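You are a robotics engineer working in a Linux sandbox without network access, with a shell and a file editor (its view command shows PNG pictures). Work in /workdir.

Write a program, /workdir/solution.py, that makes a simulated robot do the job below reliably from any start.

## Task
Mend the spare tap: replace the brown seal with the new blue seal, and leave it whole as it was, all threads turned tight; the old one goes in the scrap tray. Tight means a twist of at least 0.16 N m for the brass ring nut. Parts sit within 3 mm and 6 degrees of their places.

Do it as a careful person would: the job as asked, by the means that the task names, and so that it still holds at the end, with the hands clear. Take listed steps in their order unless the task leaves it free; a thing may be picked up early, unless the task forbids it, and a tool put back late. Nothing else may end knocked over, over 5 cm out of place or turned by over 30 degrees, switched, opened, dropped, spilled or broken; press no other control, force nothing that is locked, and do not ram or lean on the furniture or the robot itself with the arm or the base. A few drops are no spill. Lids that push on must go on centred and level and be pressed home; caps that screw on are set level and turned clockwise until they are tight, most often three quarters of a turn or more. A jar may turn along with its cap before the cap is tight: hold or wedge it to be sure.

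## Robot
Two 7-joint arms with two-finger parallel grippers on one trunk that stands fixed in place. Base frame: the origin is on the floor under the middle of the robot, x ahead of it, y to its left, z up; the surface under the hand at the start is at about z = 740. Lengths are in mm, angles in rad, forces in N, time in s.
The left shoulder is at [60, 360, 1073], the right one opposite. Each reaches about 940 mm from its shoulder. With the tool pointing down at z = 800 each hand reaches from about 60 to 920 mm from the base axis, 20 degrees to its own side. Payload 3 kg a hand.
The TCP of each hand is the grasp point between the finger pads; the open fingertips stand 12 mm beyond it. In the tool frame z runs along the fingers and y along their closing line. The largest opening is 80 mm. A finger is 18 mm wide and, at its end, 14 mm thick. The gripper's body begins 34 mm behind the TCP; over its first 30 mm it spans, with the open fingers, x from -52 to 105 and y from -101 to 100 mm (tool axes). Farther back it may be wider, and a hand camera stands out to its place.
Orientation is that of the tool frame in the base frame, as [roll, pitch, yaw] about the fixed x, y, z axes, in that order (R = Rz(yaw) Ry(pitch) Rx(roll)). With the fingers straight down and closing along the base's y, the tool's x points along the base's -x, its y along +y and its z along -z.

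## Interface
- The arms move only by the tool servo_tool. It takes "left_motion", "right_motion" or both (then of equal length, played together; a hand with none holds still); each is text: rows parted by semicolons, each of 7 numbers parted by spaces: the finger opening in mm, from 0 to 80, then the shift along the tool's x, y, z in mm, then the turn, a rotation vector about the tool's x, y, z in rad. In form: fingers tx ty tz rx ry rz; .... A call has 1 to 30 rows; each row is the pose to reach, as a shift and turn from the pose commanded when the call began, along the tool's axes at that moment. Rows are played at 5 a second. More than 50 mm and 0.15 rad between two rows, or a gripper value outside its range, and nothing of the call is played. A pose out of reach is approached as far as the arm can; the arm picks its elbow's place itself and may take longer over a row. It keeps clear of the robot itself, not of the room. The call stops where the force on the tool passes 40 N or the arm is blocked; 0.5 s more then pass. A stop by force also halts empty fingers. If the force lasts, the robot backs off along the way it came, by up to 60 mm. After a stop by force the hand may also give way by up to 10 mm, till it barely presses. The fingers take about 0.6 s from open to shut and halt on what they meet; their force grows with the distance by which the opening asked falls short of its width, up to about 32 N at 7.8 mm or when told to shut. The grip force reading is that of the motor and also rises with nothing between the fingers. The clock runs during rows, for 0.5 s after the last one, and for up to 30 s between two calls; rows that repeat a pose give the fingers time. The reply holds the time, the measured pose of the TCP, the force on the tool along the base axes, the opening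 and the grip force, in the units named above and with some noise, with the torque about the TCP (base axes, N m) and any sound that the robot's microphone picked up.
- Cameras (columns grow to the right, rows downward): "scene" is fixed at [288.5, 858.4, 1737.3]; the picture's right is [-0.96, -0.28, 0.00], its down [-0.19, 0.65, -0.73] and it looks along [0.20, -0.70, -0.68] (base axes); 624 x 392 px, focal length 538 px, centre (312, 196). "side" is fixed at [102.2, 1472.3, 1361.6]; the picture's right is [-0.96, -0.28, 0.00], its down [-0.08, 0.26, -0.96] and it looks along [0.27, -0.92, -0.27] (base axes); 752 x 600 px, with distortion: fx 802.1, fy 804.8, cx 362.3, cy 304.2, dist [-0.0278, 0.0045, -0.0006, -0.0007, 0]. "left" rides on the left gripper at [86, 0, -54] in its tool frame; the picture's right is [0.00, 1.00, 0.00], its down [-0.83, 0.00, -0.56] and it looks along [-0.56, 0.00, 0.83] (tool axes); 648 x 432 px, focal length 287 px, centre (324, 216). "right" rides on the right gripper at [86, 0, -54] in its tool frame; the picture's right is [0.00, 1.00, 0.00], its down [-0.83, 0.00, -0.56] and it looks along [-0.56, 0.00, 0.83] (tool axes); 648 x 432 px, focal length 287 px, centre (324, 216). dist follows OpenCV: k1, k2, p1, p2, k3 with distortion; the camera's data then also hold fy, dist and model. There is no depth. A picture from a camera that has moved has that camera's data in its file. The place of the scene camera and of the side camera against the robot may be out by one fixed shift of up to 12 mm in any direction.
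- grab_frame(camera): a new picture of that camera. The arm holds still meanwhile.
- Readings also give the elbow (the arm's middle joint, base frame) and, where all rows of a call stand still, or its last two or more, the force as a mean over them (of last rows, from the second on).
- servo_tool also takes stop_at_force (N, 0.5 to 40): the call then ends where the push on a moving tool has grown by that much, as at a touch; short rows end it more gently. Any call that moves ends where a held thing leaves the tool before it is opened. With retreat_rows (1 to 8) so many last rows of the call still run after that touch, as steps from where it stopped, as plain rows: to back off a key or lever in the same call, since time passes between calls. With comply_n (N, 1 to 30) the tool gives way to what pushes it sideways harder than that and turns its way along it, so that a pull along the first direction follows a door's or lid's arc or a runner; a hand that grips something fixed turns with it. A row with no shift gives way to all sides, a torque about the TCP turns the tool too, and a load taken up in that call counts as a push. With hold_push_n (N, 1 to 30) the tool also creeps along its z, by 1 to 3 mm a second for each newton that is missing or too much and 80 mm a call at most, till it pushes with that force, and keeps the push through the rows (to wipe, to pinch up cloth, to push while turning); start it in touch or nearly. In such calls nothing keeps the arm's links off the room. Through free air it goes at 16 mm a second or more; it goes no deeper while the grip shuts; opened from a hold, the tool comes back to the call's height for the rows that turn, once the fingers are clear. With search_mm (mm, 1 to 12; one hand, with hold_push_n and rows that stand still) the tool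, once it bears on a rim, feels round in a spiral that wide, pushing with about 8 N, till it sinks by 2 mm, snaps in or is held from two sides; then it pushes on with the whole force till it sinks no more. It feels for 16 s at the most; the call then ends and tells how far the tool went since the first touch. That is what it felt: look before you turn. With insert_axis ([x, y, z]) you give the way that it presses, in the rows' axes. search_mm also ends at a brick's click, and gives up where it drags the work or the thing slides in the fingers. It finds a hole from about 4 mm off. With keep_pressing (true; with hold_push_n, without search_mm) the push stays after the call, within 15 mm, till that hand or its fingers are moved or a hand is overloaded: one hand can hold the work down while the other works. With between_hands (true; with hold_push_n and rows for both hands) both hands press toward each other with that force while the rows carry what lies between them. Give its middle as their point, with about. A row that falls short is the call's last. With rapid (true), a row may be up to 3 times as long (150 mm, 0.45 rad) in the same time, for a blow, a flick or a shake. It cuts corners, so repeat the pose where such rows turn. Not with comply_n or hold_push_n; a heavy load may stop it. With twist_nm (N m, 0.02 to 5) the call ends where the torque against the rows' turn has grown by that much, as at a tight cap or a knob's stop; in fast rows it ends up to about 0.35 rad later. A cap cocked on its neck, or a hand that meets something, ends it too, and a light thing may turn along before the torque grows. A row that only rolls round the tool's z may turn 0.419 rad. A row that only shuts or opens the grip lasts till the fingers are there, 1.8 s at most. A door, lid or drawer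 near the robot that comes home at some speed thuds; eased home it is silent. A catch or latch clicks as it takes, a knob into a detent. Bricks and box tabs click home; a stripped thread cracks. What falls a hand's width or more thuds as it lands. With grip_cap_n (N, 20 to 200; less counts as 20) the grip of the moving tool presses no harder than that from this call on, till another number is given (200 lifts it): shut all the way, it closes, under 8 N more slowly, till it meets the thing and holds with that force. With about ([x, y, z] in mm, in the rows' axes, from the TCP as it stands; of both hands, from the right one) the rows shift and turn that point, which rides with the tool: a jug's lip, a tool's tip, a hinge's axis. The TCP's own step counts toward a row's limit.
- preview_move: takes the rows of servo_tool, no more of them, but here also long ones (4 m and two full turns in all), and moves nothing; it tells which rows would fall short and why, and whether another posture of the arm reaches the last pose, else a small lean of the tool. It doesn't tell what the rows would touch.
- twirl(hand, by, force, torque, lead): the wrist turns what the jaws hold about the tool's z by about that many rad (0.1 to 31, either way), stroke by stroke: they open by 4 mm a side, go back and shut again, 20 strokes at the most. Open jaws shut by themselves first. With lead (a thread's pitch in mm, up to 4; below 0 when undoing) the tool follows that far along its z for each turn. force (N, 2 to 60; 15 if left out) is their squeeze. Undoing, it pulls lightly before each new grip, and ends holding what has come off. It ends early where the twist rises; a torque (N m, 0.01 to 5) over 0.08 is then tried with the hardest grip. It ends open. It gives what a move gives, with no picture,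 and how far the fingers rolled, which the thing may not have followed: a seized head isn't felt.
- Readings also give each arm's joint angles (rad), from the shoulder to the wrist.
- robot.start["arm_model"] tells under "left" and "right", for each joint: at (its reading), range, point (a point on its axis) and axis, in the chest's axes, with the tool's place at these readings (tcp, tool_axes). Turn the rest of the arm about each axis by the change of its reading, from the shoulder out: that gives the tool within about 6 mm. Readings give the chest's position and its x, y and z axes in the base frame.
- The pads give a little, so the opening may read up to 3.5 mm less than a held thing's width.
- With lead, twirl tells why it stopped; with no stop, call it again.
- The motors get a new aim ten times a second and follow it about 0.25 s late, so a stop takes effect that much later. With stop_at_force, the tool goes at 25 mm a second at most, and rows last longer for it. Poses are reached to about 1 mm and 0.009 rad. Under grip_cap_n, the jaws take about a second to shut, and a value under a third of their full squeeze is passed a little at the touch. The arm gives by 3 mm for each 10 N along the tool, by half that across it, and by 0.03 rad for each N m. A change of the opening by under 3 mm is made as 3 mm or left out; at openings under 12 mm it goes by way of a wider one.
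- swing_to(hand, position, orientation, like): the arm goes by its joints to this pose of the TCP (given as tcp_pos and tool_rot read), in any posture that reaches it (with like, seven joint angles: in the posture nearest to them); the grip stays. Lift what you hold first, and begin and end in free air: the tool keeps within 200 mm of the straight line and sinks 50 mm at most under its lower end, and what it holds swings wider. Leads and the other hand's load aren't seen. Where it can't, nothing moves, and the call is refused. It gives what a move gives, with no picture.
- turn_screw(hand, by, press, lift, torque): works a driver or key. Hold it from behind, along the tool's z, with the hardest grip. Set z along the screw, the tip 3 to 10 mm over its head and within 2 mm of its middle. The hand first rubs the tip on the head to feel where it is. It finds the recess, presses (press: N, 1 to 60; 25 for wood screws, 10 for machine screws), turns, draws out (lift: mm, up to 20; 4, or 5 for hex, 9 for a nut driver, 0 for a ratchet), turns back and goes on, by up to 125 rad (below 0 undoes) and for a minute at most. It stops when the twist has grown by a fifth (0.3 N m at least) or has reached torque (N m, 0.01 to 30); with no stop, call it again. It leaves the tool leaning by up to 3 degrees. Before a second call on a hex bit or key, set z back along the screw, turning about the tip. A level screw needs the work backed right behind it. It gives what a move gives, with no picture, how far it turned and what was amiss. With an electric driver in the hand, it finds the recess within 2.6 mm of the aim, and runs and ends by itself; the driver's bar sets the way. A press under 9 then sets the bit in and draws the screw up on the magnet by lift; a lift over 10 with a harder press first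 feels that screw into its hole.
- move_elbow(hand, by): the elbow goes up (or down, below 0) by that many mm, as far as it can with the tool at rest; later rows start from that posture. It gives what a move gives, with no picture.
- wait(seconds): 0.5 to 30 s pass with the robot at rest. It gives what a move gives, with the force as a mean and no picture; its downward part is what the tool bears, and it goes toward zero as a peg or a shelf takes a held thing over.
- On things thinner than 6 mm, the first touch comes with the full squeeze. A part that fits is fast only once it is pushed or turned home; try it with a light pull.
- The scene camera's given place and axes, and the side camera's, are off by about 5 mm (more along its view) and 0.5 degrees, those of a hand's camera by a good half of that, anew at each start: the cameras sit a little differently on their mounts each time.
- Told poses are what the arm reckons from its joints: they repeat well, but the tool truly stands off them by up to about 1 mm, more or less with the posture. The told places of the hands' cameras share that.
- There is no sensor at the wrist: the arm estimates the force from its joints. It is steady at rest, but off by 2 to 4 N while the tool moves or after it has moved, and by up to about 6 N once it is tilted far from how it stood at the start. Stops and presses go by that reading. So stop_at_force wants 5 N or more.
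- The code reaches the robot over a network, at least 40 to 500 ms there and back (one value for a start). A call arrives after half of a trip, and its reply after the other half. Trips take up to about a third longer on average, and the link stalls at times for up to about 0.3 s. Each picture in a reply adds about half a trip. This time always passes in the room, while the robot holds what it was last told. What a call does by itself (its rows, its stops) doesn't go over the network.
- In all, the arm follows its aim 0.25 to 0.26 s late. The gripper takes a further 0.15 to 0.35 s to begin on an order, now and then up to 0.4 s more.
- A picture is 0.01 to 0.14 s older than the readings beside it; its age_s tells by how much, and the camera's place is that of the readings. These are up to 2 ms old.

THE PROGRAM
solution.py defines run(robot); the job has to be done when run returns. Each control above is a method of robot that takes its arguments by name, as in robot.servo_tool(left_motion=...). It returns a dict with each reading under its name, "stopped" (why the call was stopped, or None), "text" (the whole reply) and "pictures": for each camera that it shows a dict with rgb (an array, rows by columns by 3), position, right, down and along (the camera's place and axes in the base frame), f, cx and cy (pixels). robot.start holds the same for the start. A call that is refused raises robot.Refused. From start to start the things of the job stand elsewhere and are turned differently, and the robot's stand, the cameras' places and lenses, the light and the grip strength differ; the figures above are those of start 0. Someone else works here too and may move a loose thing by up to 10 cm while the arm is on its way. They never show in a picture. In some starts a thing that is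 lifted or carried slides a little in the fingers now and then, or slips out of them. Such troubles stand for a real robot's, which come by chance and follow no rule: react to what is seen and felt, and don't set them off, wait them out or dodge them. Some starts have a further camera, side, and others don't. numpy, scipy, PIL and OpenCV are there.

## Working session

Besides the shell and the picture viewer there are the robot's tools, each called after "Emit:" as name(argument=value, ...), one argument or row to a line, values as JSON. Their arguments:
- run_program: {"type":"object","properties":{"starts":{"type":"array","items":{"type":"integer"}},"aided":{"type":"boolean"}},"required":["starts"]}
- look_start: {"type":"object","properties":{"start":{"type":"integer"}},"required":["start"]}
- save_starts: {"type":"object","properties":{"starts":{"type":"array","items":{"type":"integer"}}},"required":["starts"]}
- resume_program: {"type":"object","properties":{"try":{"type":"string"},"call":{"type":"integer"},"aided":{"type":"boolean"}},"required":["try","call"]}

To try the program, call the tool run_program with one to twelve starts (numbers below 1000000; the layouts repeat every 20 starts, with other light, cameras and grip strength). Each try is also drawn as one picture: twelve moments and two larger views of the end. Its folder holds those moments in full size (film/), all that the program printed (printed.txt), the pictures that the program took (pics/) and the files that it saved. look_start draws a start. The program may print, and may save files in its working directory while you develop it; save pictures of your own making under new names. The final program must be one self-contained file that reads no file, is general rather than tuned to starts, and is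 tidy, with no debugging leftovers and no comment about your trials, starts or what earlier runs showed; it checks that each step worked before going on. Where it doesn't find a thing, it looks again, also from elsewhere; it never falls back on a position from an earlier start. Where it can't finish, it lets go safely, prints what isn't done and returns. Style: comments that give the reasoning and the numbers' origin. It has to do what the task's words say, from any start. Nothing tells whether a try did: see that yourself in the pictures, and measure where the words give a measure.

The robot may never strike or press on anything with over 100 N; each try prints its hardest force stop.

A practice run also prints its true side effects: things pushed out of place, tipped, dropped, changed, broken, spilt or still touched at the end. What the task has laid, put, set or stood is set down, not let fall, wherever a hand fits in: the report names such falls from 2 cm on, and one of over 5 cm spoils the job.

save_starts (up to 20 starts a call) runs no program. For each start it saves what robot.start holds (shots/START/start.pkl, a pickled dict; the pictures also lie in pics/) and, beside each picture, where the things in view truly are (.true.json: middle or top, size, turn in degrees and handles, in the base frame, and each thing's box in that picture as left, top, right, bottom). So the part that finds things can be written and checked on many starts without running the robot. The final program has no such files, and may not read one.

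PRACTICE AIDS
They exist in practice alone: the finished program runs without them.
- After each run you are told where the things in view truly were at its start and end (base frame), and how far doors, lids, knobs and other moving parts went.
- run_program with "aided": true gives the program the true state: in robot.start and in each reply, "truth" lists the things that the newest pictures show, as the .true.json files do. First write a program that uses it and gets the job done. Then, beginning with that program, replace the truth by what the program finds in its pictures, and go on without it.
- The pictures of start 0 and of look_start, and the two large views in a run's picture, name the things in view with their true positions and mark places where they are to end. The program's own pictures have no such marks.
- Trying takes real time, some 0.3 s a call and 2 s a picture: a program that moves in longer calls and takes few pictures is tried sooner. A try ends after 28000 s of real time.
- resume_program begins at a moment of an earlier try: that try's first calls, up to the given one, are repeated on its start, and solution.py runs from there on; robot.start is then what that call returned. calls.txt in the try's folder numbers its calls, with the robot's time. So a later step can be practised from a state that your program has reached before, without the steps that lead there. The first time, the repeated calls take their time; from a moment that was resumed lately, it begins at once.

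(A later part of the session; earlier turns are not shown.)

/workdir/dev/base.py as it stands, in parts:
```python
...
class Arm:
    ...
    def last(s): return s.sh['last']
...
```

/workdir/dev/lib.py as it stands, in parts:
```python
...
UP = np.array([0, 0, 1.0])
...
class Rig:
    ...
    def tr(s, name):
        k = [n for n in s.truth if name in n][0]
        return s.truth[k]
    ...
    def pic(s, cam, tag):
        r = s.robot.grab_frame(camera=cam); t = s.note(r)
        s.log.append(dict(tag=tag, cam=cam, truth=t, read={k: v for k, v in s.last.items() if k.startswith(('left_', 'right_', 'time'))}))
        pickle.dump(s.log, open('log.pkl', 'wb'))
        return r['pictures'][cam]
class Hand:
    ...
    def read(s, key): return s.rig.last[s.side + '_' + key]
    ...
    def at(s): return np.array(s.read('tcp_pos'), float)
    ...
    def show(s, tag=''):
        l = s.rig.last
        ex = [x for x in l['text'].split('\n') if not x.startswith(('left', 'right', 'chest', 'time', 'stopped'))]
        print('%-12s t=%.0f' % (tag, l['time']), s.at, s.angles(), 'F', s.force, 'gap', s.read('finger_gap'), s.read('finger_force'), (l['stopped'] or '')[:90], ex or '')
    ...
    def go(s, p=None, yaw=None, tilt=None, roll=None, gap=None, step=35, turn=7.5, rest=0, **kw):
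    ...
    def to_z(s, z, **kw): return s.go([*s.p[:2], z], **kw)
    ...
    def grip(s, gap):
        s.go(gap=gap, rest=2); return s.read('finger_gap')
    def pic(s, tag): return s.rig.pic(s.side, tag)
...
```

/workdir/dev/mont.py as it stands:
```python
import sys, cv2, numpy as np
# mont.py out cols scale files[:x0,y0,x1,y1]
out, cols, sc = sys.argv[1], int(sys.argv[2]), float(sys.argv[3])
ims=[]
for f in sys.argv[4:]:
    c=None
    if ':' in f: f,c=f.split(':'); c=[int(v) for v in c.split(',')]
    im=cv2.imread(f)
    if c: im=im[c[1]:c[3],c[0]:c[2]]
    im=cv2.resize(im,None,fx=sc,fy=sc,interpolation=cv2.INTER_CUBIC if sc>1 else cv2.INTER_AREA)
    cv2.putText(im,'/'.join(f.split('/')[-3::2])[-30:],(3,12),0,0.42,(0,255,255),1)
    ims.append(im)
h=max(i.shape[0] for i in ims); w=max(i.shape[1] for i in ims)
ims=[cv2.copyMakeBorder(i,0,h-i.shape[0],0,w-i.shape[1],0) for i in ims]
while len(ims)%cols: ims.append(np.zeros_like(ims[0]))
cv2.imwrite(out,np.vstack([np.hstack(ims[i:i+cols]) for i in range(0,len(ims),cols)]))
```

```bash
cd /workdir; head -42 runs/022_start1/printed.txt | cut -c1-230; echo; cat runs/011_start0/printed.txt | cut -c1-230 | tail -14; cat dev/e11.py; cat runs/012_start0/printed.txt | cut -c1-230 | tail -30
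```

```text
tap [685. -50.   0.] blue [501.  71. 756.] tray [755. 160. 751.]
OFF [ 10.2  -25.95  -0.82] t=9 [695.2 -35.4 963.3] [34.57  0.03 22.4 ] F [-1.1  0.9  0.6] gap 80.0 0.1  
OFF [-17.06   3.4   -8.19] t=13 [654.1 -46.6 957.5] [124.56 -11.71  10.18] F [0.3 0.2 0.5] gap 80.0 0.1  
OFF [-21.6   -8.9   -8.05] t=16 [663.4 -57.2 959. ] [ 34.72   0.09 -11.92] F [-0.9  2.1 -1.8] gap 80.0 0.1  
OFF [-17.9  -5.3  -7.8] t=18 [667.1 -55.3 932.2] [ 34.69  -0.03 -11.8 ] F [-1.9  0.2 -0.1] gap 58.0 0.0  
OFF [-10.9  -3.8   0.1] t=19 [674.1 -53.8 908.1] [ 34.37  -0.99 -11.98] F [-2.6 -4.3 14.9] gap 58.3 1.7  
OFF [-10.5  -2.7   2.2] t=22 [674.5 -52.7 909.8] [ 34.29  -1.38 -12.21] F [-2.1  0.9  7.2] gap 0.0 30.2  
grip         t=22 [674.5 -52.7 909.8] [ 34.29  -1.38 -12.21] F [-2.1  0.9  7.2] gap 0.0 30.2  
   dF [-0.6  0.8  4.4]
   handle  grip     in hand [ 10.38 -35.64  22.8 ] tilt 1 yaw -88.0 gap 0.0 30.2
OFF [-13.8  -5.4  -1.2] t=24 [671.2 -55.4 926.4] [ 34.22  -1.43 -12.21] F [-0.7  2.9 -0.3] gap 0.0 30.3  
OFF [-12.   -4.6  -1.3] t=25 [673.  -54.6 913.7] [ 34.22  -1.43 -12.09] F [-1.4  1.  -0.4] gap 0.0 30.0  
   handle  lifted   in hand [  7.47 -34.1   26.7 ] tilt 0 yaw -88.0 gap 0.0 30.0
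OFF [-16.   -6.5  -2.4] t=26 [669.  -56.5 932.6] [ 34.22  -1.43 -12.21] F [-1.9  2.3 -0.5] gap 0.0 30.2  
OFF [-99.3 285.2 -55.7] t=29 [355.7   5.2 879.3] [ 34.06  -1.6  -12.32] F [-0.9  1.7 -0.2] gap 0.0 29.7  
STOP         t=31 [379.5  16.7 754.7] [ 34.1   -1.49 -11.92] F [-0.4  1.5  0.6] gap 9.3 3.0 stopped in row 5 (right hand): the force on the tool passed its limit at 42 N (the reading ['stops so far: 1, the hardest at 42 N']
   handle  carried  in hand [-195.68 -257.69 -132.3 ] tilt 0 yaw -88.0 gap 9.3 3.0
set          t=32 [378.6  17.4 754.3] [ 34.12  -1.38 -11.98] F [-1.6  1.   0.9] gap 0.0 0.1 stopped in row 2 (right hand): the force on the tool changed by as much as was asked; the  ['stops so far: 1, the hardest at 42 N']
   parked [231. 193. 887.] 0
OFF [0.3 2.4 1.8] t=42 [685.3 -47.6 861.8] [90.1  -0.02  0.  ] F [-3.3  1.5  4.2] gap 76.3 0.1  ['stops so far: 1, the hardest at 42 N']
grip         t=44 [685.1 -47.8 861.8] [90.22 -0.21  0.  ] F [-0.5  1.   4. ] gap 56.0 39.0  ['heard: pop', 'stops so far: 1, the hardest at 42 N']
   dF [ 2.8 -0.5 -0.2]
   dome    grip     in hand [2.2  0.11 5.8 ] tilt 0 yaw -90.0 gap 56.0 39.0
   dome    lifted   in hand [2.4  0.51 6.3 ] tilt 0 yaw -90.0 gap 56.0 38.5
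   dome    carried  in hand [ 2.7  -0.29  6.4 ] tilt 0 yaw -90.0 gap 56.0 38.5
set          t=55 [ 575.6 -349.   758.1] [90.22 -0.09  0.  ] F [-1.6  1.4 -0.2] gap 56.0 38.8 stopped in row 5 (right hand): the force on the tool changed by as much as was asked; the  ['stops so far: 1, the hardest at 42 N']
   parked [  0.  -1. 752.] 0
twirl        t=135 [684.8 -50.3 863.4] [240.5    0.32   0.34] F [-2.3  0.7 -0.6] gap 74.8 0.2  ['stops so far: 1, the hardest at 42 N', 'fingers rolled: -15.184', 'strokes: 6']
twirl        t=168 [684.7 -50.9 869.4] [240.5    0.21   0.52] F [-1.4  0.4 -2.4] gap 49.0 18.2 it has come off its thread and is still held ['stops so far: 1, the hardest at 42 N', 'fingers rolled: -6.283', 'strokes: 3']
   nut     off      in hand [ 0.88 -0.27  7.1 ] tilt 1 yaw 49.0 gap 48.7 38.5
   nut     lifted   in hand [ 0.6  -0.19  7.6 ] tilt 1 yaw -101.0 gap 48.7 38.5
   nut     carried  in hand [ 1.1  -0.29  8.2 ] tilt 1 yaw -101.0 gap 48.7 38.8
set          t=184 [ 575.5 -260.3  756.4] [90.39  0.09 -0.  ] F [-1.8  1.1 -1.1] gap 48.7 38.3 stopped in row 6 (right hand): the force on the tool changed by as much as was asked; the  ['stops so far: 1, the hardest at 42 N']
   parked [  1.  -1. 748.] 0
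grip         t=195 [685.3 -49.8 850.8] [89.87  0.09  0.  ] F [ 0.3  0.7 -0.9] gap 49.6 38.3  ['stops so far: 1, the hardest at 42 N']
   dF [ 1.3 -0.7 -0.5]
   slip    grip     in hand [ 0.2  0.3 10.8] tilt 2 yaw -87.0 gap 49.6 38.3
   slip    lifted   in hand [-0.1  0.3 10.8] tilt 2 yaw -87.0 gap 49.6 38.9
   slip    carried  in hand [ 0.3 -0.  11.2] tilt 2 yaw -87.0 gap 49.6 38.8
set          t=205 [ 555.4 -170.5  755.6] [89.87  0.09  0.  ] F [-0.6  0.4 -0.9] gap 49.6 38.6 stopped in row 6 (right hand): the force on the tool changed by as much as was asked; the  ['stops so far: 1, the hardest at 42 N']
   parked [  1.   0. 744.] 0
grip         t=217 [633.2 -15.2 839.5] [146.2    0.03   0.  ] F [-1.9  0.8 -0.6] gap 18.6 39.0  ['stops so far: 1, the hardest at 42 N']

   T foot flange [685.0, 0.0, 785.0] [58.0, 58.0, 12.0] -90.0 0 [779.0, 791.0]
   T brown seal [685.0, 0.0, 795.0] [51.0, 51.0, 8.0] -90.0 1 [791.0, 800.0]
pull right t=321.4 [685.7, -4.4, 808.2] [3.133, -1.044, 1.581] F [2.0, -1.2, 1.4] T [-0.06, 0.09, 0.2] gap 49.8 31.6 q [-0.215, 1.047, 0.731, 1.644, 0.85, 0.562, 0.981] stop None
pull right t=322.8 [685.6, -4.4, 810.2] [3.133, -1.044, 1.581] F [2.5, -0.9, 1.1] T [-0.01, 0.14, 0.21] gap 49.8 31.7 q [-0.216, 1.042, 0.731, 1.646, 0.85, 0.562, 0.984] stop None
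pull right t=324.2 [685.4, -4.1, 812.2] [3.133, -1.044, 1.581] F [3.2, -0.7, 0.6] T [0.06, 0.18, 0.31] gap 49.8 31.4 q [-0.216, 1.038, 0.731, 1.648, 0.852, 0.562, 0.986] stop None
pull right t=325.7 [685.5, -4.2, 814.1] [3.133, -1.044, 1.581] F [2.6, -1.0, 0.7] T [0.04, 0.11, 0.25] gap 49.8 30.9 q [-0.218, 1.033, 0.733, 1.651, 0.852, 0.564, 0.988] stop None
   T foot flange [685.0, 0.0, 785.0] [58.0, 58.0, 12.0] -90.0 0 [779.0, 791.0]
   T brown seal [685.0, 0.0, 803.0] [51.0, 51.0, 8.0] -90.0 1 [799.0, 807.0]
 right t=328.4 [684.6, -4.0, 839.6] [3.133, -1.044, 1.581] F [2.4, -1.1, 1.1] T [0.04, 0.16, 0.16] gap 49.8 30.8 q [-0.23, 0.976, 0.744, 1.682, 0.86, 0.574, 1.016] stop None
   T brown seal [684.0, 0.0, 829.0] [51.0, 51.0, 8.0] -90.0 1 [824.0, 833.0]
 right t=332.0 [684.4, -3.7, 874.9] [3.133, -1.044, 1.581] F [3.7, -0.8, 0.8] T [-0.02, 0.21, 0.37] gap 49.8 31.1 q [-0.244, 0.901, 0.756, 1.712, 0.867, 0.597, 1.058] stop None
   T brown seal [685.0, 1.0, 864.0] [51.0, 51.0, 8.0] -90.0 1 [860.0, 868.0]
 right t=334.8 [686.1, -4.5, 910.4] [3.131, -1.044, 1.581] F [2.7, 0.3, 1.3] T [-0.12, 0.18, 0.31] gap 0.0 17.1 q [-0.257, 0.827, 0.764, 1.731, 0.871, 0.625, 1.107] stop stopped in row 9 (right hand): the held thing left the tool;
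   T brown seal [692.0, 2.0, 852.0] [51.0, 51.0, 8.0] -78.0 43 [831.0, 872.0]
def run(robot):
    L, R = arms(robot); R.gap=70
    R.move([685,-1.5,805.5], down(-90,-60), gap=56, hold=2, stop_at_force=6); R.show()
    R.move(gap=0, hold=3); R.show()
    for z in (830,860,880,890,900,910,930):
        R.move([685,-1.5,z], step=4, stop_at_force=10); R.show();  r=robot.grab_frame(camera='right'); truth(r,'brown')
    R.sh['last']=robot.wait(seconds=10); R.show()
    R.move([685,-60,930]); R.show()
 right t=311.6 [685.1, -1.9, 806.0] [3.133, -1.044, 1.581] F [2.5, -1.0, 1.4] T [-0.06, 0.04, 0.26] gap 55.6 0.2 q [-0.211, 1.052, 0.73, 1.639, 0.85, 0.557, 0.981] stop None
 right t=313.6 [685.1, -1.9, 806.0] [3.133, -1.044, 1.581] F [2.5, -1.0, 1.4] T [-0.04, 0.05, 0.25] gap 49.8 32.4 q [-0.211, 1.052, 0.73, 1.639, 0.85, 0.559, 0.981] stop None
 right t=315.8 [685.4, -1.4, 829.2] [3.133, -1.044, 1.581] F [3.9, -1.0, 1.9] T [-0.1, 0.19, 0.37] gap 49.8 32.2 q [-0.22, 1.002, 0.738, 1.665, 0.857, 0.569, 1.007] stop None
   T brown seal [685.0, 1.0, 818.0] [51.0, 51.0, 8.0] -90.0 0 [814.0, 823.0]
 right t=318.7 [684.9, -1.7, 860.9] [3.133, -1.044, 1.581] F [3.2, -1.2, 1.9] T [-0.15, 0.26, 0.36] gap 49.8 31.9 q [-0.234, 0.932, 0.75, 1.698, 0.866, 0.585, 1.044] stop None
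   T brown seal [685.0, 1.0, 850.0] [51.0, 51.0, 8.0] -90.0 0 [846.0, 854.0]
 right t=320.9 [684.6, -1.4, 879.3] [3.133, -1.044, 1.581] F [2.4, -0.9, 0.9] T [0.02, 0.25, 0.23] gap 49.8 32.6 q [-0.241, 0.892, 0.757, 1.714, 0.869, 0.597, 1.066] stop None
   T brown seal [684.0, 1.0, 869.0] [51.0, 51.0, 8.0] -90.0 0 [864.0, 873.0]
 right t=322.8 [684.8, -1.2, 889.8] [3.133, -1.044, 1.581] F [3.5, -1.3, 0.9] T [0.0, 0.24, 0.24] gap 49.8 31.8 q [-0.244, 0.871, 0.761, 1.719, 0.871, 0.606, 1.08] stop None
   T brown seal [685.0, 1.0, 879.0] [51.0, 51.0, 8.0] -90.0 0 [875.0, 883.0]
 right t=324.9 [685.3, -1.9, 900.3] [3.131, -1.042, 1.581] F [2.6, -0.1, 1.8] T [-0.16, 0.12, 0.25] gap 0.0 0.1 q [-0.25, 0.848, 0.763, 1.726, 0.871, 0.613, 1.094] stop stopped in row 3 (right hand): the held thing left the tool; 
   T brown seal [677.0, 0.0, 853.0] [51.0, 51.0, 8.0] -82.0 44 [830.0, 876.0]
 right t=326.8 [685.1, -1.3, 910.0] [3.131, -1.042, 1.581] F [3.4, 0.7, 1.5] T [-0.17, 0.22, 0.31] gap 0.0 25.2 q [-0.251, 0.829, 0.766, 1.73, 0.873, 0.62, 1.107] stop None
   T brown seal [677.0, -1.0, 853.0] [51.0, 51.0, 8.0] -82.0 46 [829.0, 876.0]
 right t=329.2 [684.9, -1.4, 930.4] [3.133, -1.042, 1.579] F [2.7, -0.7, 1.6] T [-0.05, 0.11, 0.23] gap 0.0 25.7 q [-0.258, 0.789, 0.771, 1.74, 0.876, 0.639, 1.134] stop None
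   T brown seal [677.0, -1.0, 853.0] [51.0, 51.0, 8.0] -82.0 46 [829.0, 876.0]
 right t=340.5 [685.0, -1.4, 930.3] [3.131, -1.042, 1.581] F [2.8, -0.6, 1.6] T [-0.05, 0.13, 0.23] gap 0.0 24.9 q [-0.258, 0.789, 0.771, 1.74, 0.874, 0.639, 1.134] stop None
 right t=341.7 [684.6, -60.4, 929.5] [3.131, -1.044, 1.581] F [2.9, 0.9, 2.5] T [-0.18, 0.21, 0.27] gap 0.0 25.2 q [-0.368, 0.735, 0.764, 1.81, 0.887, 0.714, 1.075] stop None
```

View /workdir/runs/022_start1/film.png

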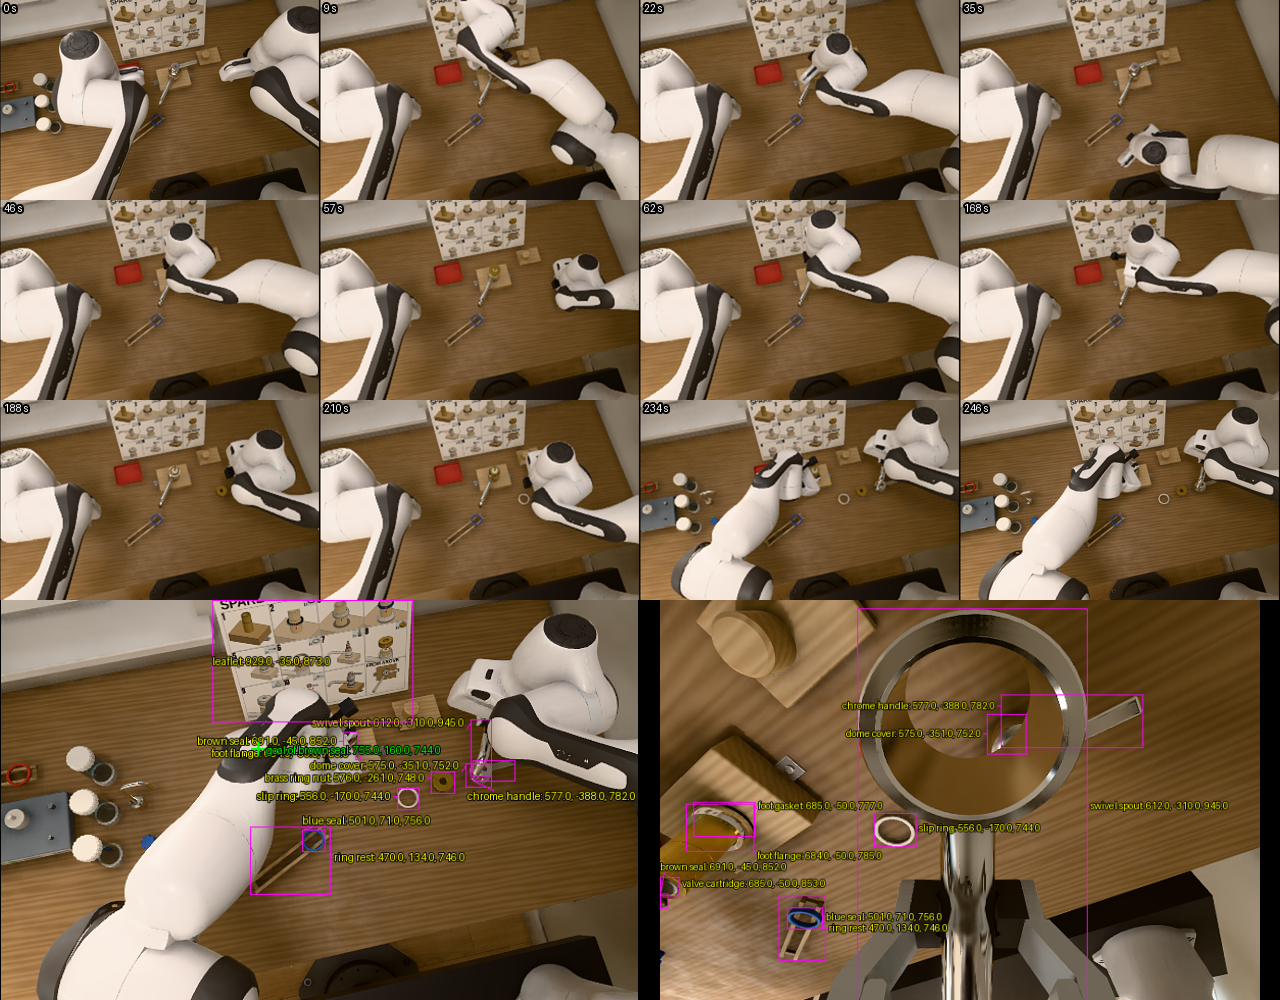

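```bash
cd /workdir; tail -22 runs/022_start1/calls.txt; cat > dev/e20.py <<'E'
def run(robot):
    g = Rig(robot); L, R = g.L, g.R
    L.show('start'); L.gap=62
    L.grip(47.5); L.show('light')
    try:
        for z in (840,870,885,890,893,896,899,902,905,910,920,940):
            L.to_z(z, step=5); L.pic('x'); L.show('z%d'%z); print(g.tr('brown'))
    except Dropped: print('dropped')
E
cat dev/lib.py dev/e20.py > solution.py
```

```text
101 217.5 s grab_frame
102 218.4 s servo_tool
103 221.4 s servo_tool
104 222.9 s servo_tool
105 223.0 s grab_frame
106 226.3 s servo_tool
107 226.4 s grab_frame
108 230.9 s servo_tool
109 232.4 s servo_tool
110 232.5 s grab_frame
111 234.4 s servo_tool
112 234.5 s grab_frame
113 236.0 s servo_tool
114 238.1 s servo_tool
115 238.2 s grab_frame
116 239.9 s servo_tool
117 240.1 s grab_frame
118 243.6 s servo_tool
119 245.5 s servo_tool
120 245.6 s grab_frame
121 245.8 s grab_frame
122 246.0 s grab_frame
```

Emit:
resume_program(
  try="022_start1",
  call=115,
  aided=true,
)

```text
start 1: the program ran to its end; ended at 249 s after 12 calls; force stops 1, the hardest at 42 N; side effects: mt worn is still touched; mt spout is still touched; picture: runs/023_start1/film.png
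truly, at the start (base frame, mm): foot gasket middle [685.0, -50.0, 777.0], turned -90.0 degrees; foot flange middle [685.0, -50.0, 785.0], turned -90.0 degrees; blue seal middle [501.0, 71.0, 756.0], turned -64.0 degrees; swivel spout middle [621.0, -5.0, 839.0], turned 145.0 degrees; slip ring middle [685.0, -50.0, 840.0], turned -90.0 degrees; dome cover middle [685.0, -50.0, 856.0], turned -90.0 degrees; chrome handle middle [685.0, -87.0, 887.0], turned -90.0 degrees; brown seal middle [685.0, -50.0, 795.0], turned -90.0 degrees; scrap top [755.0, 160.0, 744.0], turned -90.0 degrees; ring rest middle [470.0, 134.0, 746.0], turned -64.0 degrees; scrap tray middle [755.0, 160.0, 751.0], turned -90.0 degrees; swan neck spout middle [675.0, 429.0, 810.0], turned -90.0 degrees; blue knob middle [575.0, 440.0, 753.0], turned -90.0 degrees; clear housing middle [565.0, 530.0, 804.0], turned -90.0 degrees
truly, at the end (base frame, mm): foot gasket middle [685.0, -50.0, 777.0], turned -90.0 degrees; foot flange middle [684.0, -50.0, 785.0], turned -90.0 degrees; blue seal middle [501.0, 71.0, 756.0], turned -64.0 degrees; swivel spout middle [612.0, -310.0, 945.0], turned 146.0 degrees; slip ring middle [556.0, -170.0, 744.0], turned -87.0 degrees; valve cartridge middle [685.0, -50.0, 853.0], turned -88.0 degrees; brass ring nut middle [576.0, -261.0, 748.0], turned -101.0 degrees; dome cover middle [575.0, -351.0, 752.0], turned -90.0 degrees; chrome handle middle [577.0, -388.0, 782.0], turned -88.0 degrees; brown seal middle [684.0, -51.0, 882.0], turned -87.0 degrees; scrap top [755.0, 160.0, 744.0], turned -90.0 degrees; leaflet middle [929.0, -35.0, 873.0], turned -90.0 degrees; scrap tray middle [755.0, 160.0, 751.0], turned -90.0 degrees; ring rest middle [470.0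, 134.0, 746.0], turned -64.0 degrees
start        t=238 [682.3 -45.8 805.7] [104.89  -0.1   59.87] F [0.4 0.2 1.7] gap 62.1 0.1  ['taken']
light        t=240 [683.  -45.  805.9] [105.14  -0.25  59.82] F [2.8 1.3 1.5] gap 49.6 10.9  ['stops so far: 1, the hardest at 42 N']
z840         t=242 [682.9 -44.7 840.5] [104.99  -0.16  59.82] F [ 2.4  3.3 -0.9] gap 49.6 10.5  ['stops so far: 1, the hardest at 42 N']
{'name': 'brown seal', 'centre': [684.0, -50.0, 830.0], 'size': [51.0, 51.0, 8.0], 'yaw': -87.0, 'tilt': 0, 'foot_top_z': [826.0, 834.0]}
z870         t=244 [681.9 -46.6 870.2] [104.93  -0.19  59.82] F [0.6 1.2 1.2] gap 49.6 10.5  ['stops so far: 1, the hardest at 42 N']
{'name': 'brown seal', 'centre': [684.0, -51.0, 860.0], 'size': [51.0, 51.0, 8.0], 'yaw': -87.0, 'tilt': 0, 'foot_top_z': [855.0, 864.0]}
z885         t=245 [682.3 -45.  886.3] [104.98  -0.19  59.87] F [-0.4  0.9  0.9] gap 49.6 10.1  ['stops so far: 1, the hardest at 42 N']
{'name': 'brown seal', 'centre': [684.0, -51.0, 875.0], 'size': [51.0, 51.0, 8.0], 'yaw': -87.0, 'tilt': 0, 'foot_top_z': [871.0, 879.0]}
z890         t=246 [682.4 -45.  890.7] [104.94  -0.13  59.87] F [-0.2  1.1  1.5] gap 49.6 11.1  ['stops so far: 1, the hardest at 42 N']
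{'name': 'brown seal', 'centre': [684.0, -51.0, 880.0], 'size': [51.0, 51.0, 8.0], 'yaw': -87.0, 'tilt': 0, 'foot_top_z': [876.0, 884.0]}
z893         t=248 [682.3 -45.2 893.5] [104.94  -0.13  59.87] F [-0.1  1.2  1.3] gap 49.0 7.9  ['stops so far: 1, the hardest at 42 N']
{'name': 'brown seal', 'centre': [684.0, -51.0, 883.0], 'size': [51.0, 51.0, 8.0], 'yaw': -87.0, 'tilt': 0, 'foot_top_z': [878.0, 887.0]}
STOP         t=249 [682.4 -44.9 896.3] [105.04  -0.19  59.87] F [0.  1.6 1.4] gap 48.1 4.9 stopped in row 1 (left hand): the held thing left the tool; the commanded pose is now the  ['stops so far: 1, the hardest at 42 N']
dropped
```

```bash
cd /workdir; cat > dev/e21.py <<'E'
def run(robot):
    g = Rig(robot); L, R = g.L, g.R
    L.gap=47.5
    def mv(z, **k):
        try: L.to_z(z, **k)
        except Dropped: print('dropped?')
        L.show('z%d'%z); L.pic('x'); t=g.tr('brown'); print('    ',t['centre'],t['size'],t['tilt'])
    for z in (900,910,940): mv(z, step=5)
    g.last=robot.wait(seconds=5); L.show('wait')
    for z in (900,893,890,885,875,865,850): mv(z, step=3, stop_at_force=6)
    mv(930, step=5)
    for gp in (44.4,41.2,38,34.8,30):
        L.gap=gp; mv(930, rest=3)
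E
cat dev/lib.py dev/e21.py > solution.py; tail -3 runs/023_start1/calls.txt
```

```text
125 247.5 s servo_tool
126 247.7 s grab_frame
127 248.7 s servo_tool
```

Emit:
resume_program(
  try="023_start1",
  call=127,
  aided=true,
)

```text
start 1: the program ran to its end; ended at 284 s after 33 calls; force stops 0; side effects: mt spout is still touched; picture: runs/024_start1/film.png
truly, at the start (base frame, mm): foot gasket middle [685.0, -50.0, 777.0], turned -90.0 degrees; foot flange middle [685.0, -50.0, 785.0], turned -90.0 degrees; blue seal middle [501.0, 71.0, 756.0], turned -64.0 degrees; swivel spout middle [621.0, -5.0, 839.0], turned 145.0 degrees; slip ring middle [685.0, -50.0, 840.0], turned -90.0 degrees; dome cover middle [685.0, -50.0, 856.0], turned -90.0 degrees; chrome handle middle [685.0, -87.0, 887.0], turned -90.0 degrees; brown seal middle [685.0, -50.0, 795.0], turned -90.0 degrees; scrap top [755.0, 160.0, 744.0], turned -90.0 degrees; ring rest middle [470.0, 134.0, 746.0], turned -64.0 degrees; scrap tray middle [755.0, 160.0, 751.0], turned -90.0 degrees; swan neck spout middle [675.0, 429.0, 810.0], turned -90.0 degrees; blue knob middle [575.0, 440.0, 753.0], turned -90.0 degrees; clear housing middle [565.0, 530.0, 804.0], turned -90.0 degrees
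truly, at the end (base frame, mm): foot gasket middle [685.0, -50.0, 777.0], turned -90.0 degrees; foot flange middle [684.0, -50.0, 785.0], turned -90.0 degrees; blue seal middle [501.0, 71.0, 756.0], turned -64.0 degrees; swivel spout middle [612.0, -310.0, 945.0], turned 146.0 degrees; slip ring middle [556.0, -170.0, 744.0], turned -87.0 degrees; valve cartridge middle [685.0, -50.0, 853.0], turned -88.0 degrees; brass ring nut middle [576.0, -261.0, 748.0], turned -101.0 degrees; dome cover middle [575.0, -351.0, 752.0], turned -90.0 degrees; chrome handle middle [577.0, -388.0, 782.0], turned -88.0 degrees; brown seal middle [693.0, -52.0, 852.0], turned -92.0 degrees; scrap top [755.0, 160.0, 744.0], turned -90.0 degrees; leaflet middle [929.0, -35.0, 873.0], turned -90.0 degrees; scrap tray middle [755.0, 160.0, 751.0], turned -90.0 degrees; ring rest middle [470.0, 134.0, 746.0], turned -64.0 degrees
 ['stops so far: 1, the hardest at 42 N']
z900         t=262 [682.6 -45.3 900. ] [105.04  -0.19  59.93] F [-0.4  0.7  2.1] gap 47.0 0.0  ['stops so far: 1, the hardest at 42 N']
     [692.0, -52.0, 852.0] [51.0, 51.0, 8.0] 46
z893         t=264 [682.9 -45.1 893.1] [104.99  -0.16  59.87] F [-0.2  0.8  2.5] gap 47.0 0.1  ['stops so far: 1, the hardest at 42 N']
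     [692.0, -52.0, 852.0] [51.0, 51.0, 8.0] 46
z890         t=265 [682.8 -45.2 890. ] [105.04  -0.19  59.93] F [-0.6  1.1  2.3] gap 47.0 0.0  ['stops so far: 1, the hardest at 42 N']
     [692.0, -52.0, 852.0] [51.0, 51.0, 8.0] 46
z885         t=266 [682.8 -44.9 884.6] [105.05  -0.16  59.87] F [-0.4  0.7  2.4] gap 47.0 0.0  ['stops so far: 1, the hardest at 42 N']
     [692.0, -52.0, 852.0] [51.0, 51.0, 8.0] 46
z875         t=268 [682.9 -45.2 875.1] [104.98  -0.19  59.87] F [0.6 1.  2.7] gap 47.0 0.0  ['stops so far: 1, the hardest at 42 N']
     [692.0, -52.0, 852.0] [51.0, 51.0, 8.0] 46
z865         t=269 [683.1 -45.3 865. ] [104.99  -0.16  59.87] F [-0.2  1.1  2.2] gap 47.0 0.1  ['stops so far: 1, the hardest at 42 N']
     [692.0, -52.0, 852.0] [51.0, 51.0, 8.0] 46
z850         t=271 [683.  -44.9 856.1] [104.93  -0.19  59.87] F [1.8 0.7 2.8] gap 47.3 0.6 stopped in row 5 (left hand): the force on the tool changed by as much as was asked; the c ['stops so far: 1, the hardest at 42 N']
     [693.0, -52.0, 852.0] [51.0, 51.0, 8.0] 48
z930         t=275 [682.9 -44.7 930.1] [105.09  -0.22  59.87] F [0.9 0.8 0.7] gap 47.0 0.0  ['stops so far: 1, the hardest at 42 N']
     [693.0, -52.0, 852.0] [51.0, 51.0, 8.0] 47
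z930         t=277 [682.9 -44.8 930. ] [104.99  -0.16  59.93] F [0.8 0.8 0.6] gap 44.1 0.1  ['stops so far: 1, the hardest at 42 N']
     [693.0, -52.0, 852.0] [51.0, 51.0, 8.0] 47
z930         t=279 [683.  -44.8 929.9] [104.99  -0.16  59.93] F [0.9 0.9 0.6] gap 40.9 0.0  ['stops so far: 1, the hardest at 42 N']
     [693.0, -52.0, 852.0] [51.0, 51.0, 8.0] 47
z930         t=280 [683.  -44.8 929.9] [104.99  -0.16  59.93] F [0.8 0.8 0.6] gap 38.0 0.1  ['stops so far: 1, the hardest at 42 N']
     [693.0, -52.0, 852.0] [51.0, 51.0, 8.0] 47
z930         t=282 [683.1 -44.8 929.8] [104.99  -0.16  59.93] F [0.9 0.8 0.6] gap 35.1 0.1  ['stops so far: 1, the hardest at 42 N']
     [693.0, -52.0, 852.0] [51.0, 51.0, 8.0] 47
z930         t=284 [683.1 -44.8 929.8] [104.99  -0.16  59.93] F [0.9 0.7 0.7] gap 29.9 0.0  ['stops so far: 1, the hardest at 42 N']
     [693.0, -52.0, 852.0] [51.0, 51.0, 8.0] 47
```

```bash
cd /workdir; head -12 runs/024_start1/printed.txt | cut -c1-200; ls runs/023_start1/pics runs/024_start1/pics | head -30; python dev/mont.py pics/a.png 2 1 runs/022_start1/pics/110_left.png runs/022_start1/pics/115_left.png $(ls runs/023_start1/pics/*.png | tail -2) $(ls runs/024_start1/pics/*.png | head -2)
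```

```text
STOP         t=250 [682.4 -45.  899.6] [105.09  -0.22  59.93] F [-0.3  1.6  1.8] gap 47.6 2.9 stopped in row 1 (left hand): the held thing left the tool; the commanded pose is now the  ['stops so far:
dropped?
z900         t=250 [682.4 -45.  899.6] [105.09  -0.22  59.93] F [-0.3  1.6  1.8] gap 47.6 2.9 stopped in row 1 (left hand): the held thing left the tool; the commanded pose is now the  ['stops so far:
     [684.0, -51.0, 883.0] [51.0, 51.0, 8.0] 1
STOP         t=251 [682.5 -45.  906.2] [105.05  -0.16  59.93] F [0.3 1.3 2. ] gap 47.0 0.1 stopped in row 3 (left hand): the held thing left the tool; the commanded pose is now the  ['stops so far: 1,
dropped?
z910         t=251 [682.5 -45.  906.2] [105.05  -0.16  59.93] F [0.3 1.3 2. ] gap 47.0 0.1 stopped in row 3 (left hand): the held thing left the tool; the commanded pose is now the  ['stops so far: 1,
     [692.0, -53.0, 852.0] [51.0, 51.0, 8.0] 46
z940         t=253 [682.9 -44.8 939.8] [104.99  -0.16  59.93] F [0.4 0.7 1.1] gap 47.0 0.1  ['stops so far: 1, the hardest at 42 N']
     [692.0, -52.0, 852.0] [51.0, 51.0, 8.0] 46
wait         t=259 [682.9 -44.8 939.8] [104.99  -0.16  59.93] F [0.2 0.8 1.1] gap 47.0 0.1  ['stops so far: 1, the hardest at 42 N']
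z900         t=262 [682.6 -45.3 900. ] [105.04  -0.19  59.93] F [-0.4  0.7  2.1] gap 47.0 0.0  ['stops so far: 1, the hardest at 42 N']
runs/023_start1/pics:
135_left.json
135_left.png
138_left.json
138_left.png
140_left.json
140_left.png
142_left.json
142_left.png
144_left.json
144_left.png
147_left.json
147_left.png

runs/024_start1/pics:
151_left.json
151_left.png
153_left.json
153_left.png
156_left.json
156_left.png
159_left.json
159_left.png
161_left.json
161_left.png
164_left.json
164_left.png
166_left.json
166_left.png
168_left.json[ WARN:0@0.013] global loadsave.cpp:275 findDecoder imread_('runs/022_start1/pics/110_left.png'): can't open/read file: check file path/integrity
Traceback (most recent call last):
  File "/workdir/dev/mont.py", line 10, in <module>
    im=cv2.resize(im,None,fx=sc,fy=sc,interpolation=cv2.INTER_CUBIC if sc>1 else cv2.INTER_AREA)
cv2.error: OpenCV(4.12.0) /io/opencv/modules/imgproc/src/resize.cpp:4208: error: (-215:Assertion failed) !ssize.empty() in function 'resize'
```

View /workdir/pics/a.png

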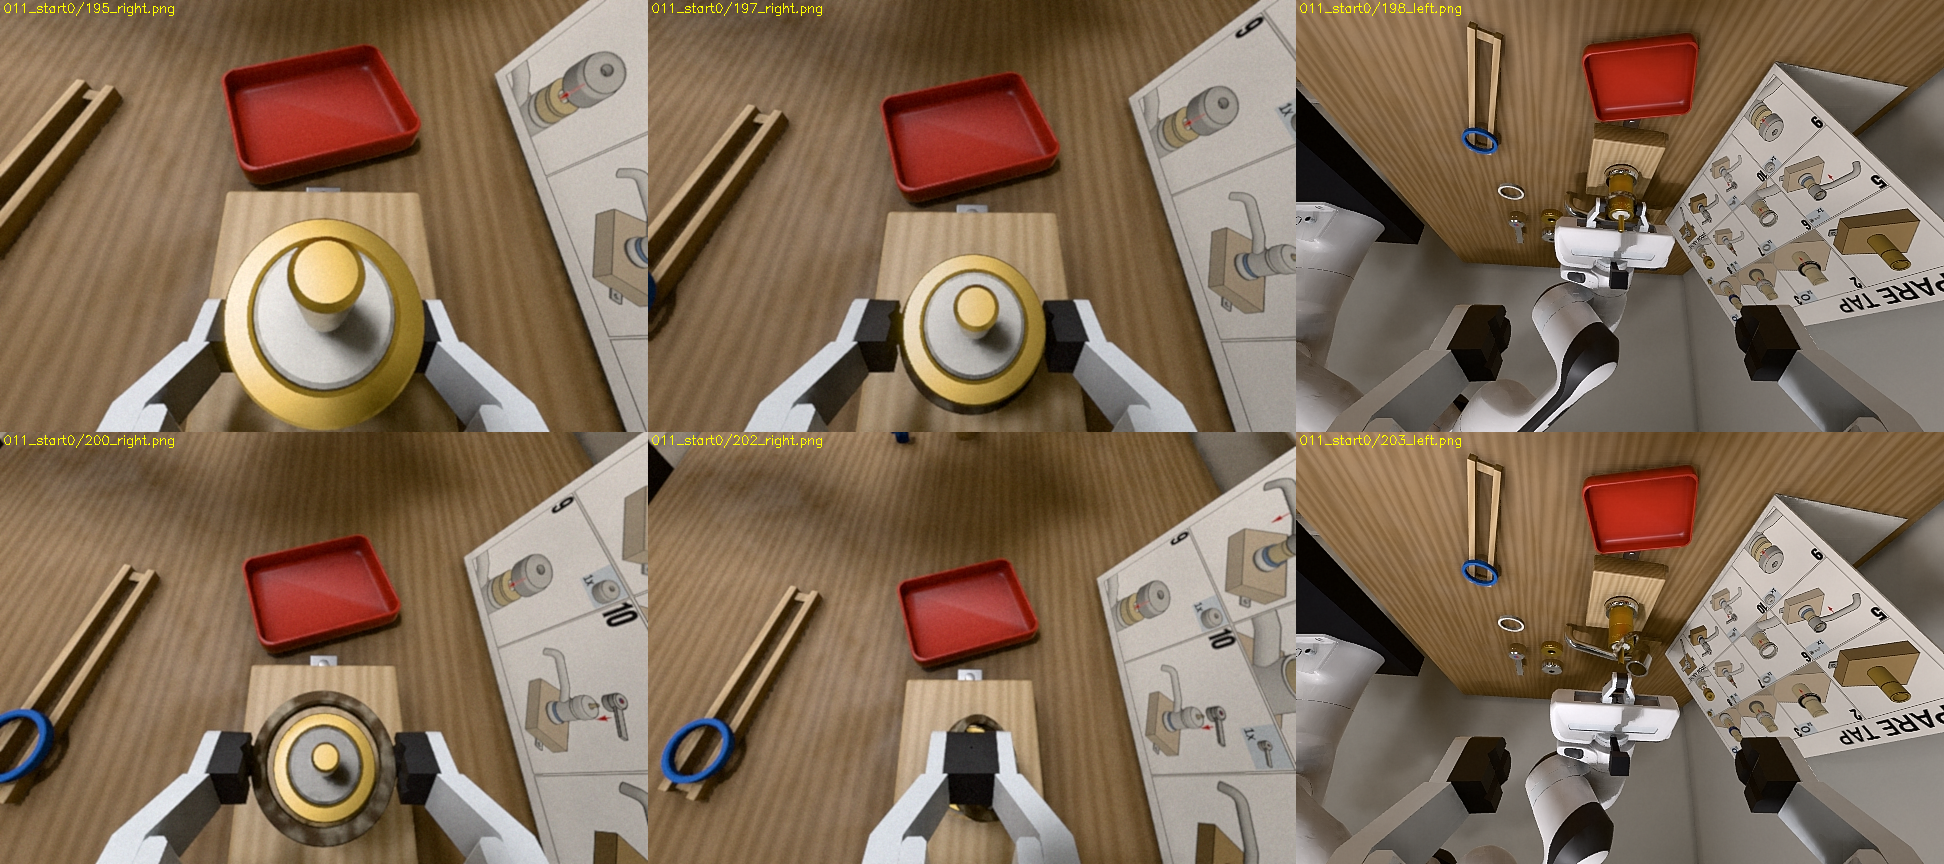

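```bash
cd /workdir; c=:200,230,450,432; python dev/mont.py pics/a.png 3 2.4 runs/023_start1/pics/138_left.png$c runs/023_start1/pics/142_left.png$c runs/023_start1/pics/144_left.png$c runs/023_start1/pics/147_left.png$c runs/024_start1/pics/151_left.png$c runs/024_start1/pics/156_left.png$c
```

```text
(no output)
```

View /workdir/pics/a.png

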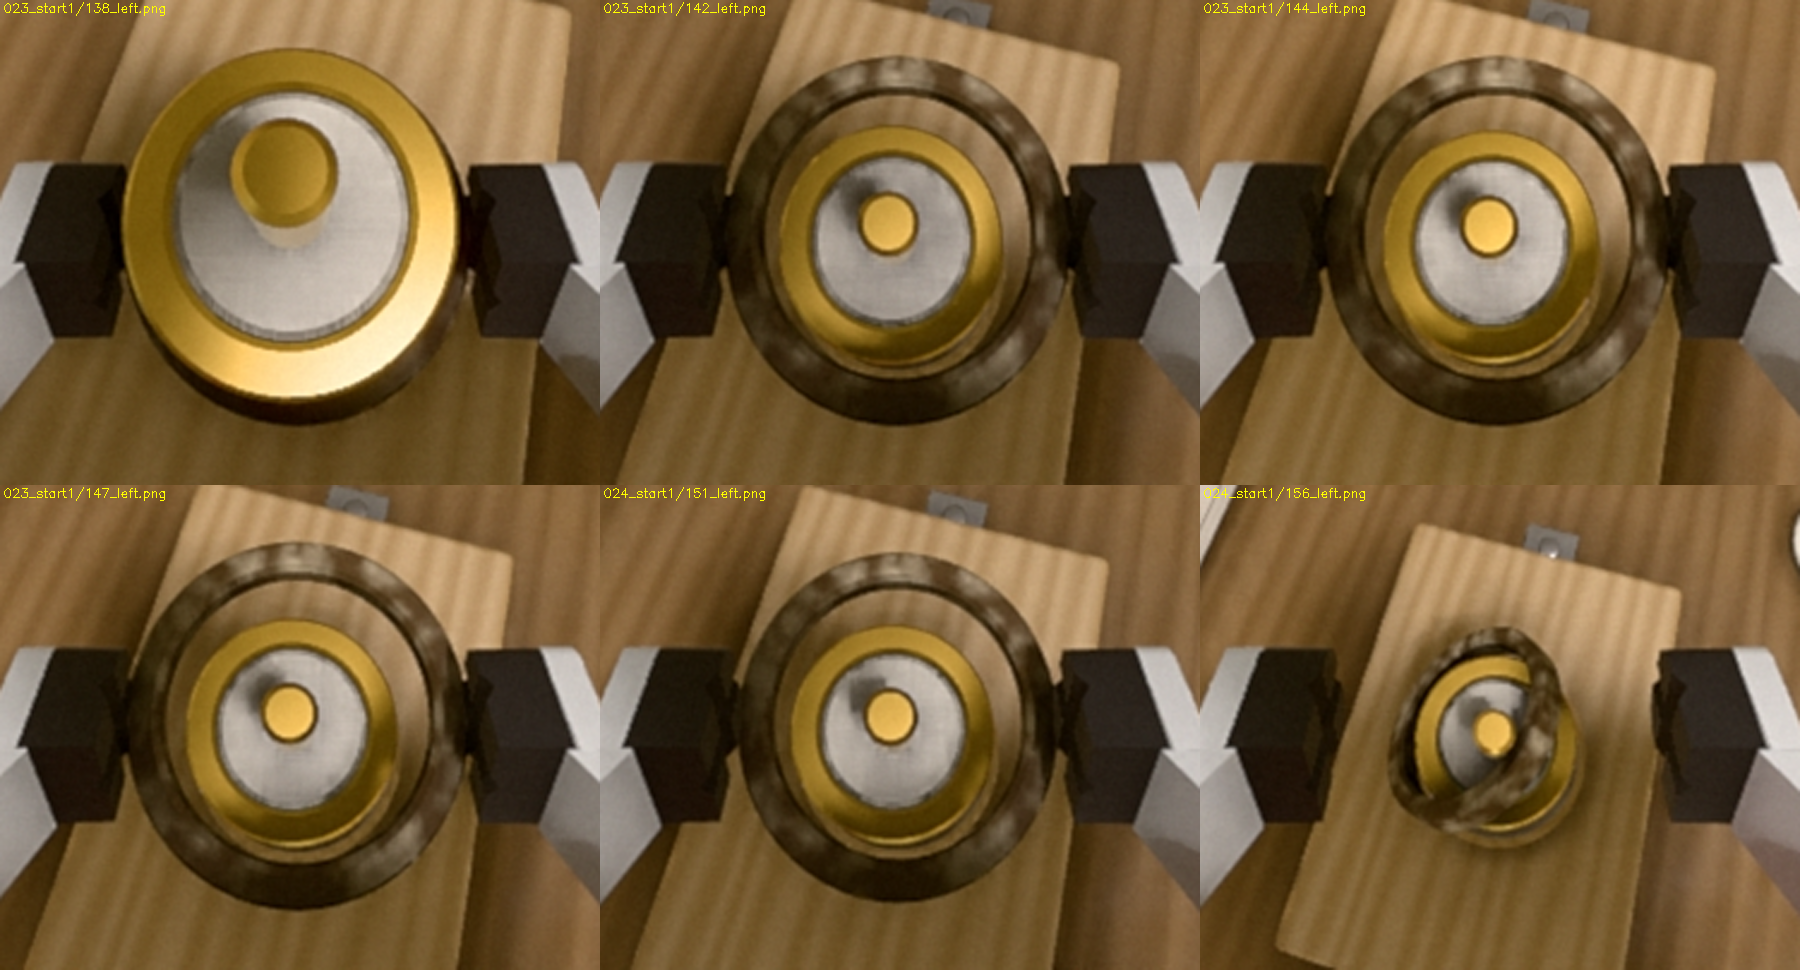

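```bash
cd /workdir; cat > dev/e22.py <<'E'
def run(robot):
    g = Rig(robot); L, R = g.L, g.R
    def st(tag):
        L.pic('x'); t=g.tr('blue seal'); print('%-10s'%tag, 'gap',L.read('finger_gap'),L.read('finger_force'),'tcp',L.at,'ring',t['centre'],t['size'],t['tilt'],'dz',L.at[2]-t['centre'][2], (g.last['stopped'] or '')[:60])
    b=np.array([501,71,0.])
    L.go(b+UP*900,26,0,0,gap=62); L.to_z(780); L.to_z(757,step=4,stop_at_force=6); st('open')
    def tryit(f):
        try: f()
        except Dropped: print('dropped?')
    for gp in (48,44.5,41,37,30,0):
        tryit(lambda: L.grip(gp)); st('g%s'%gp)
    for z in (770,800,840,860,900):
        tryit(lambda: L.to_z(z,step=10)); st('z%d'%z)
    g.last=robot.wait(seconds=5); st('wait')
    tryit(lambda: L.to_z(770)); tryit(lambda: L.to_z(757,step=3,stop_at_force=6)); L.grip(62); st('released')
    L.to_z(767); 
    tryit(lambda: L.grip(0)); st('shallow')
    for z in (775,800,840,860,900):
        tryit(lambda: L.to_z(z,step=10)); st('z%d'%z)
E
cat dev/lib.py dev/e22.py > solution.py
```

```text
(no output)
```

Emit:
resume_program(
  try="022_start1",
  call=107,
  aided=true,
)

```text
start 1: the program ran to its end; ended at 272 s after 45 calls; force stops 1, the hardest at 42 N; side effects: mt seal is still touched; mt spout is still touched; picture: runs/025_start1/film.png
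truly, at the start (base frame, mm): foot gasket middle [685.0, -50.0, 777.0], turned -90.0 degrees; foot flange middle [685.0, -50.0, 785.0], turned -90.0 degrees; blue seal middle [501.0, 71.0, 756.0], turned -64.0 degrees; swivel spout middle [621.0, -5.0, 839.0], turned 145.0 degrees; slip ring middle [685.0, -50.0, 840.0], turned -90.0 degrees; dome cover middle [685.0, -50.0, 856.0], turned -90.0 degrees; chrome handle middle [685.0, -87.0, 887.0], turned -90.0 degrees; brown seal middle [685.0, -50.0, 795.0], turned -90.0 degrees; scrap top [755.0, 160.0, 744.0], turned -90.0 degrees; ring rest middle [470.0, 134.0, 746.0], turned -64.0 degrees; scrap tray middle [755.0, 160.0, 751.0], turned -90.0 degrees; swan neck spout middle [675.0, 429.0, 810.0], turned -90.0 degrees; blue knob middle [575.0, 440.0, 753.0], turned -90.0 degrees; clear housing middle [565.0, 530.0, 804.0], turned -90.0 degrees
truly, at the end (base frame, mm): foot gasket middle [685.0, -50.0, 777.0], turned -90.0 degrees; foot flange middle [685.0, -50.0, 785.0], turned -90.0 degrees; blue seal middle [501.0, 72.0, 889.0], turned -65.0 degrees; swivel spout middle [612.0, -310.0, 945.0], turned 146.0 degrees; slip ring middle [556.0, -170.0, 744.0], turned -87.0 degrees; valve cartridge middle [685.0, -50.0, 853.0], turned -88.0 degrees; brass ring nut middle [576.0, -261.0, 748.0], turned -101.0 degrees; dome cover middle [575.0, -351.0, 752.0], turned -90.0 degrees; chrome handle middle [577.0, -388.0, 782.0], turned -88.0 degrees; brown seal middle [685.0, -50.0, 795.0], turned -90.0 degrees; scrap top [755.0, 160.0, 744.0], turned -90.0 degrees; ring rest middle [472.0, 133.0, 746.0], turned -64.0 degrees; scrap tray middle [755.0, 160.0, 751.0], turned -90.0 degrees; blue knob middle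 [575.0, 440.0, 753.0], turned -90.0 degrees; leaflet middle [929.0, -35.0, 873.0], turned -90.0 degrees; swan neck spout middle [675.0, 429.0, 810.0], turned -90.0 degrees
open       gap 62.1 0.1 tcp [501.   71.4 764.4] ring [501.0, 71.0, 756.0] [51.0, 51.0, 8.0] 0 dz 8.399999999999977 stopped in row 6 (left hand): the force on the tool changed 
g48        gap 48.1 0.0 tcp [501.   71.3 764.6] ring [501.0, 72.0, 756.0] [51.0, 51.0, 8.0] 0 dz 8.600000000000023 
g44.5      gap 44.7 2.9 tcp [501.   71.4 764.6] ring [501.0, 72.0, 756.0] [51.0, 51.0, 8.0] 0 dz 8.600000000000023 
g41        gap 39.4 1.3 tcp [501.   71.4 764.8] ring [501.0, 72.0, 756.0] [51.0, 51.0, 8.0] 0 dz 8.799999999999955 
g37        gap 36.5 2.8 tcp [501.   71.4 764.9] ring [501.0, 72.0, 756.0] [51.0, 51.0, 8.0] 0 dz 8.899999999999977 
g30        gap 31.0 4.8 tcp [501.   71.3 764.9] ring [501.0, 72.0, 756.0] [51.0, 51.0, 8.0] 0 dz 8.899999999999977 
g0         gap 22.6 38.2 tcp [501.   71.4 764.8] ring [502.0, 72.0, 756.0] [51.0, 51.0, 8.0] 0 dz 8.799999999999955 
z770       gap 22.6 38.0 tcp [501.3  71.3 769.9] ring [502.0, 72.0, 761.0] [51.0, 51.0, 8.0] 0 dz 8.899999999999977 
z800       gap 22.6 38.6 tcp [500.5  71.5 799.8] ring [501.0, 72.0, 791.0] [51.0, 51.0, 8.0] 0 dz 8.799999999999955 
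z840       gap 22.6 38.2 tcp [500.3  71.6 839.8] ring [501.0, 72.0, 831.0] [51.0, 51.0, 8.0] 0 dz 8.799999999999955 
z860       gap 22.6 38.3 tcp [501.   71.2 859.6] ring [502.0, 72.0, 851.0] [51.0, 51.0, 8.0] 0 dz 8.600000000000023 
z900       gap 22.6 38.0 tcp [500.7  71.7 900.1] ring [501.0, 72.0, 891.0] [51.0, 51.0, 8.0] 0 dz 9.100000000000023 
wait       gap 22.6 37.3 tcp [500.6  71.5 899.9] ring [501.0, 72.0, 891.0] [51.0, 51.0, 8.0] 0 dz 8.899999999999977 
released   gap 61.8 0.0 tcp [500.8  71.2 764.8] ring [501.0, 72.0, 756.0] [51.0, 51.0, 8.0] 0 dz 8.799999999999955 
shallow    gap 22.3 38.6 tcp [500.7  71.5 766.7] ring [501.0, 72.0, 756.0] [51.0, 51.0, 8.0] 0 dz 10.700000000000045 
z775       gap 22.3 39.4 tcp [500.8  71.4 774.2] ring [501.0, 72.0, 764.0] [51.0, 51.0, 8.0] 0 dz 10.200000000000045 
z800       gap 22.3 39.0 tcp [500.4  71.7 799.6] ring [501.0, 72.0, 789.0] [51.0, 51.0, 8.0] 0 dz 10.600000000000023 
z840       gap 22.3 38.8 tcp [500.9  71.4 839.3] ring [501.0, 72.0, 829.0] [51.0, 51.0, 8.0] 0 dz 10.299999999999955 
z860       gap 22.3 39.2 tcp [500.6  70.9 860.3] ring [501.0, 72.0, 849.0] [51.0, 51.0, 8.0] 0 dz 11.299999999999955 
z900       gap 22.3 38.8 tcp [500.2  71.4 899.8] ring [501.0, 72.0, 889.0] [51.0, 51.0, 8.0] 0 dz 10.799999999999955
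```

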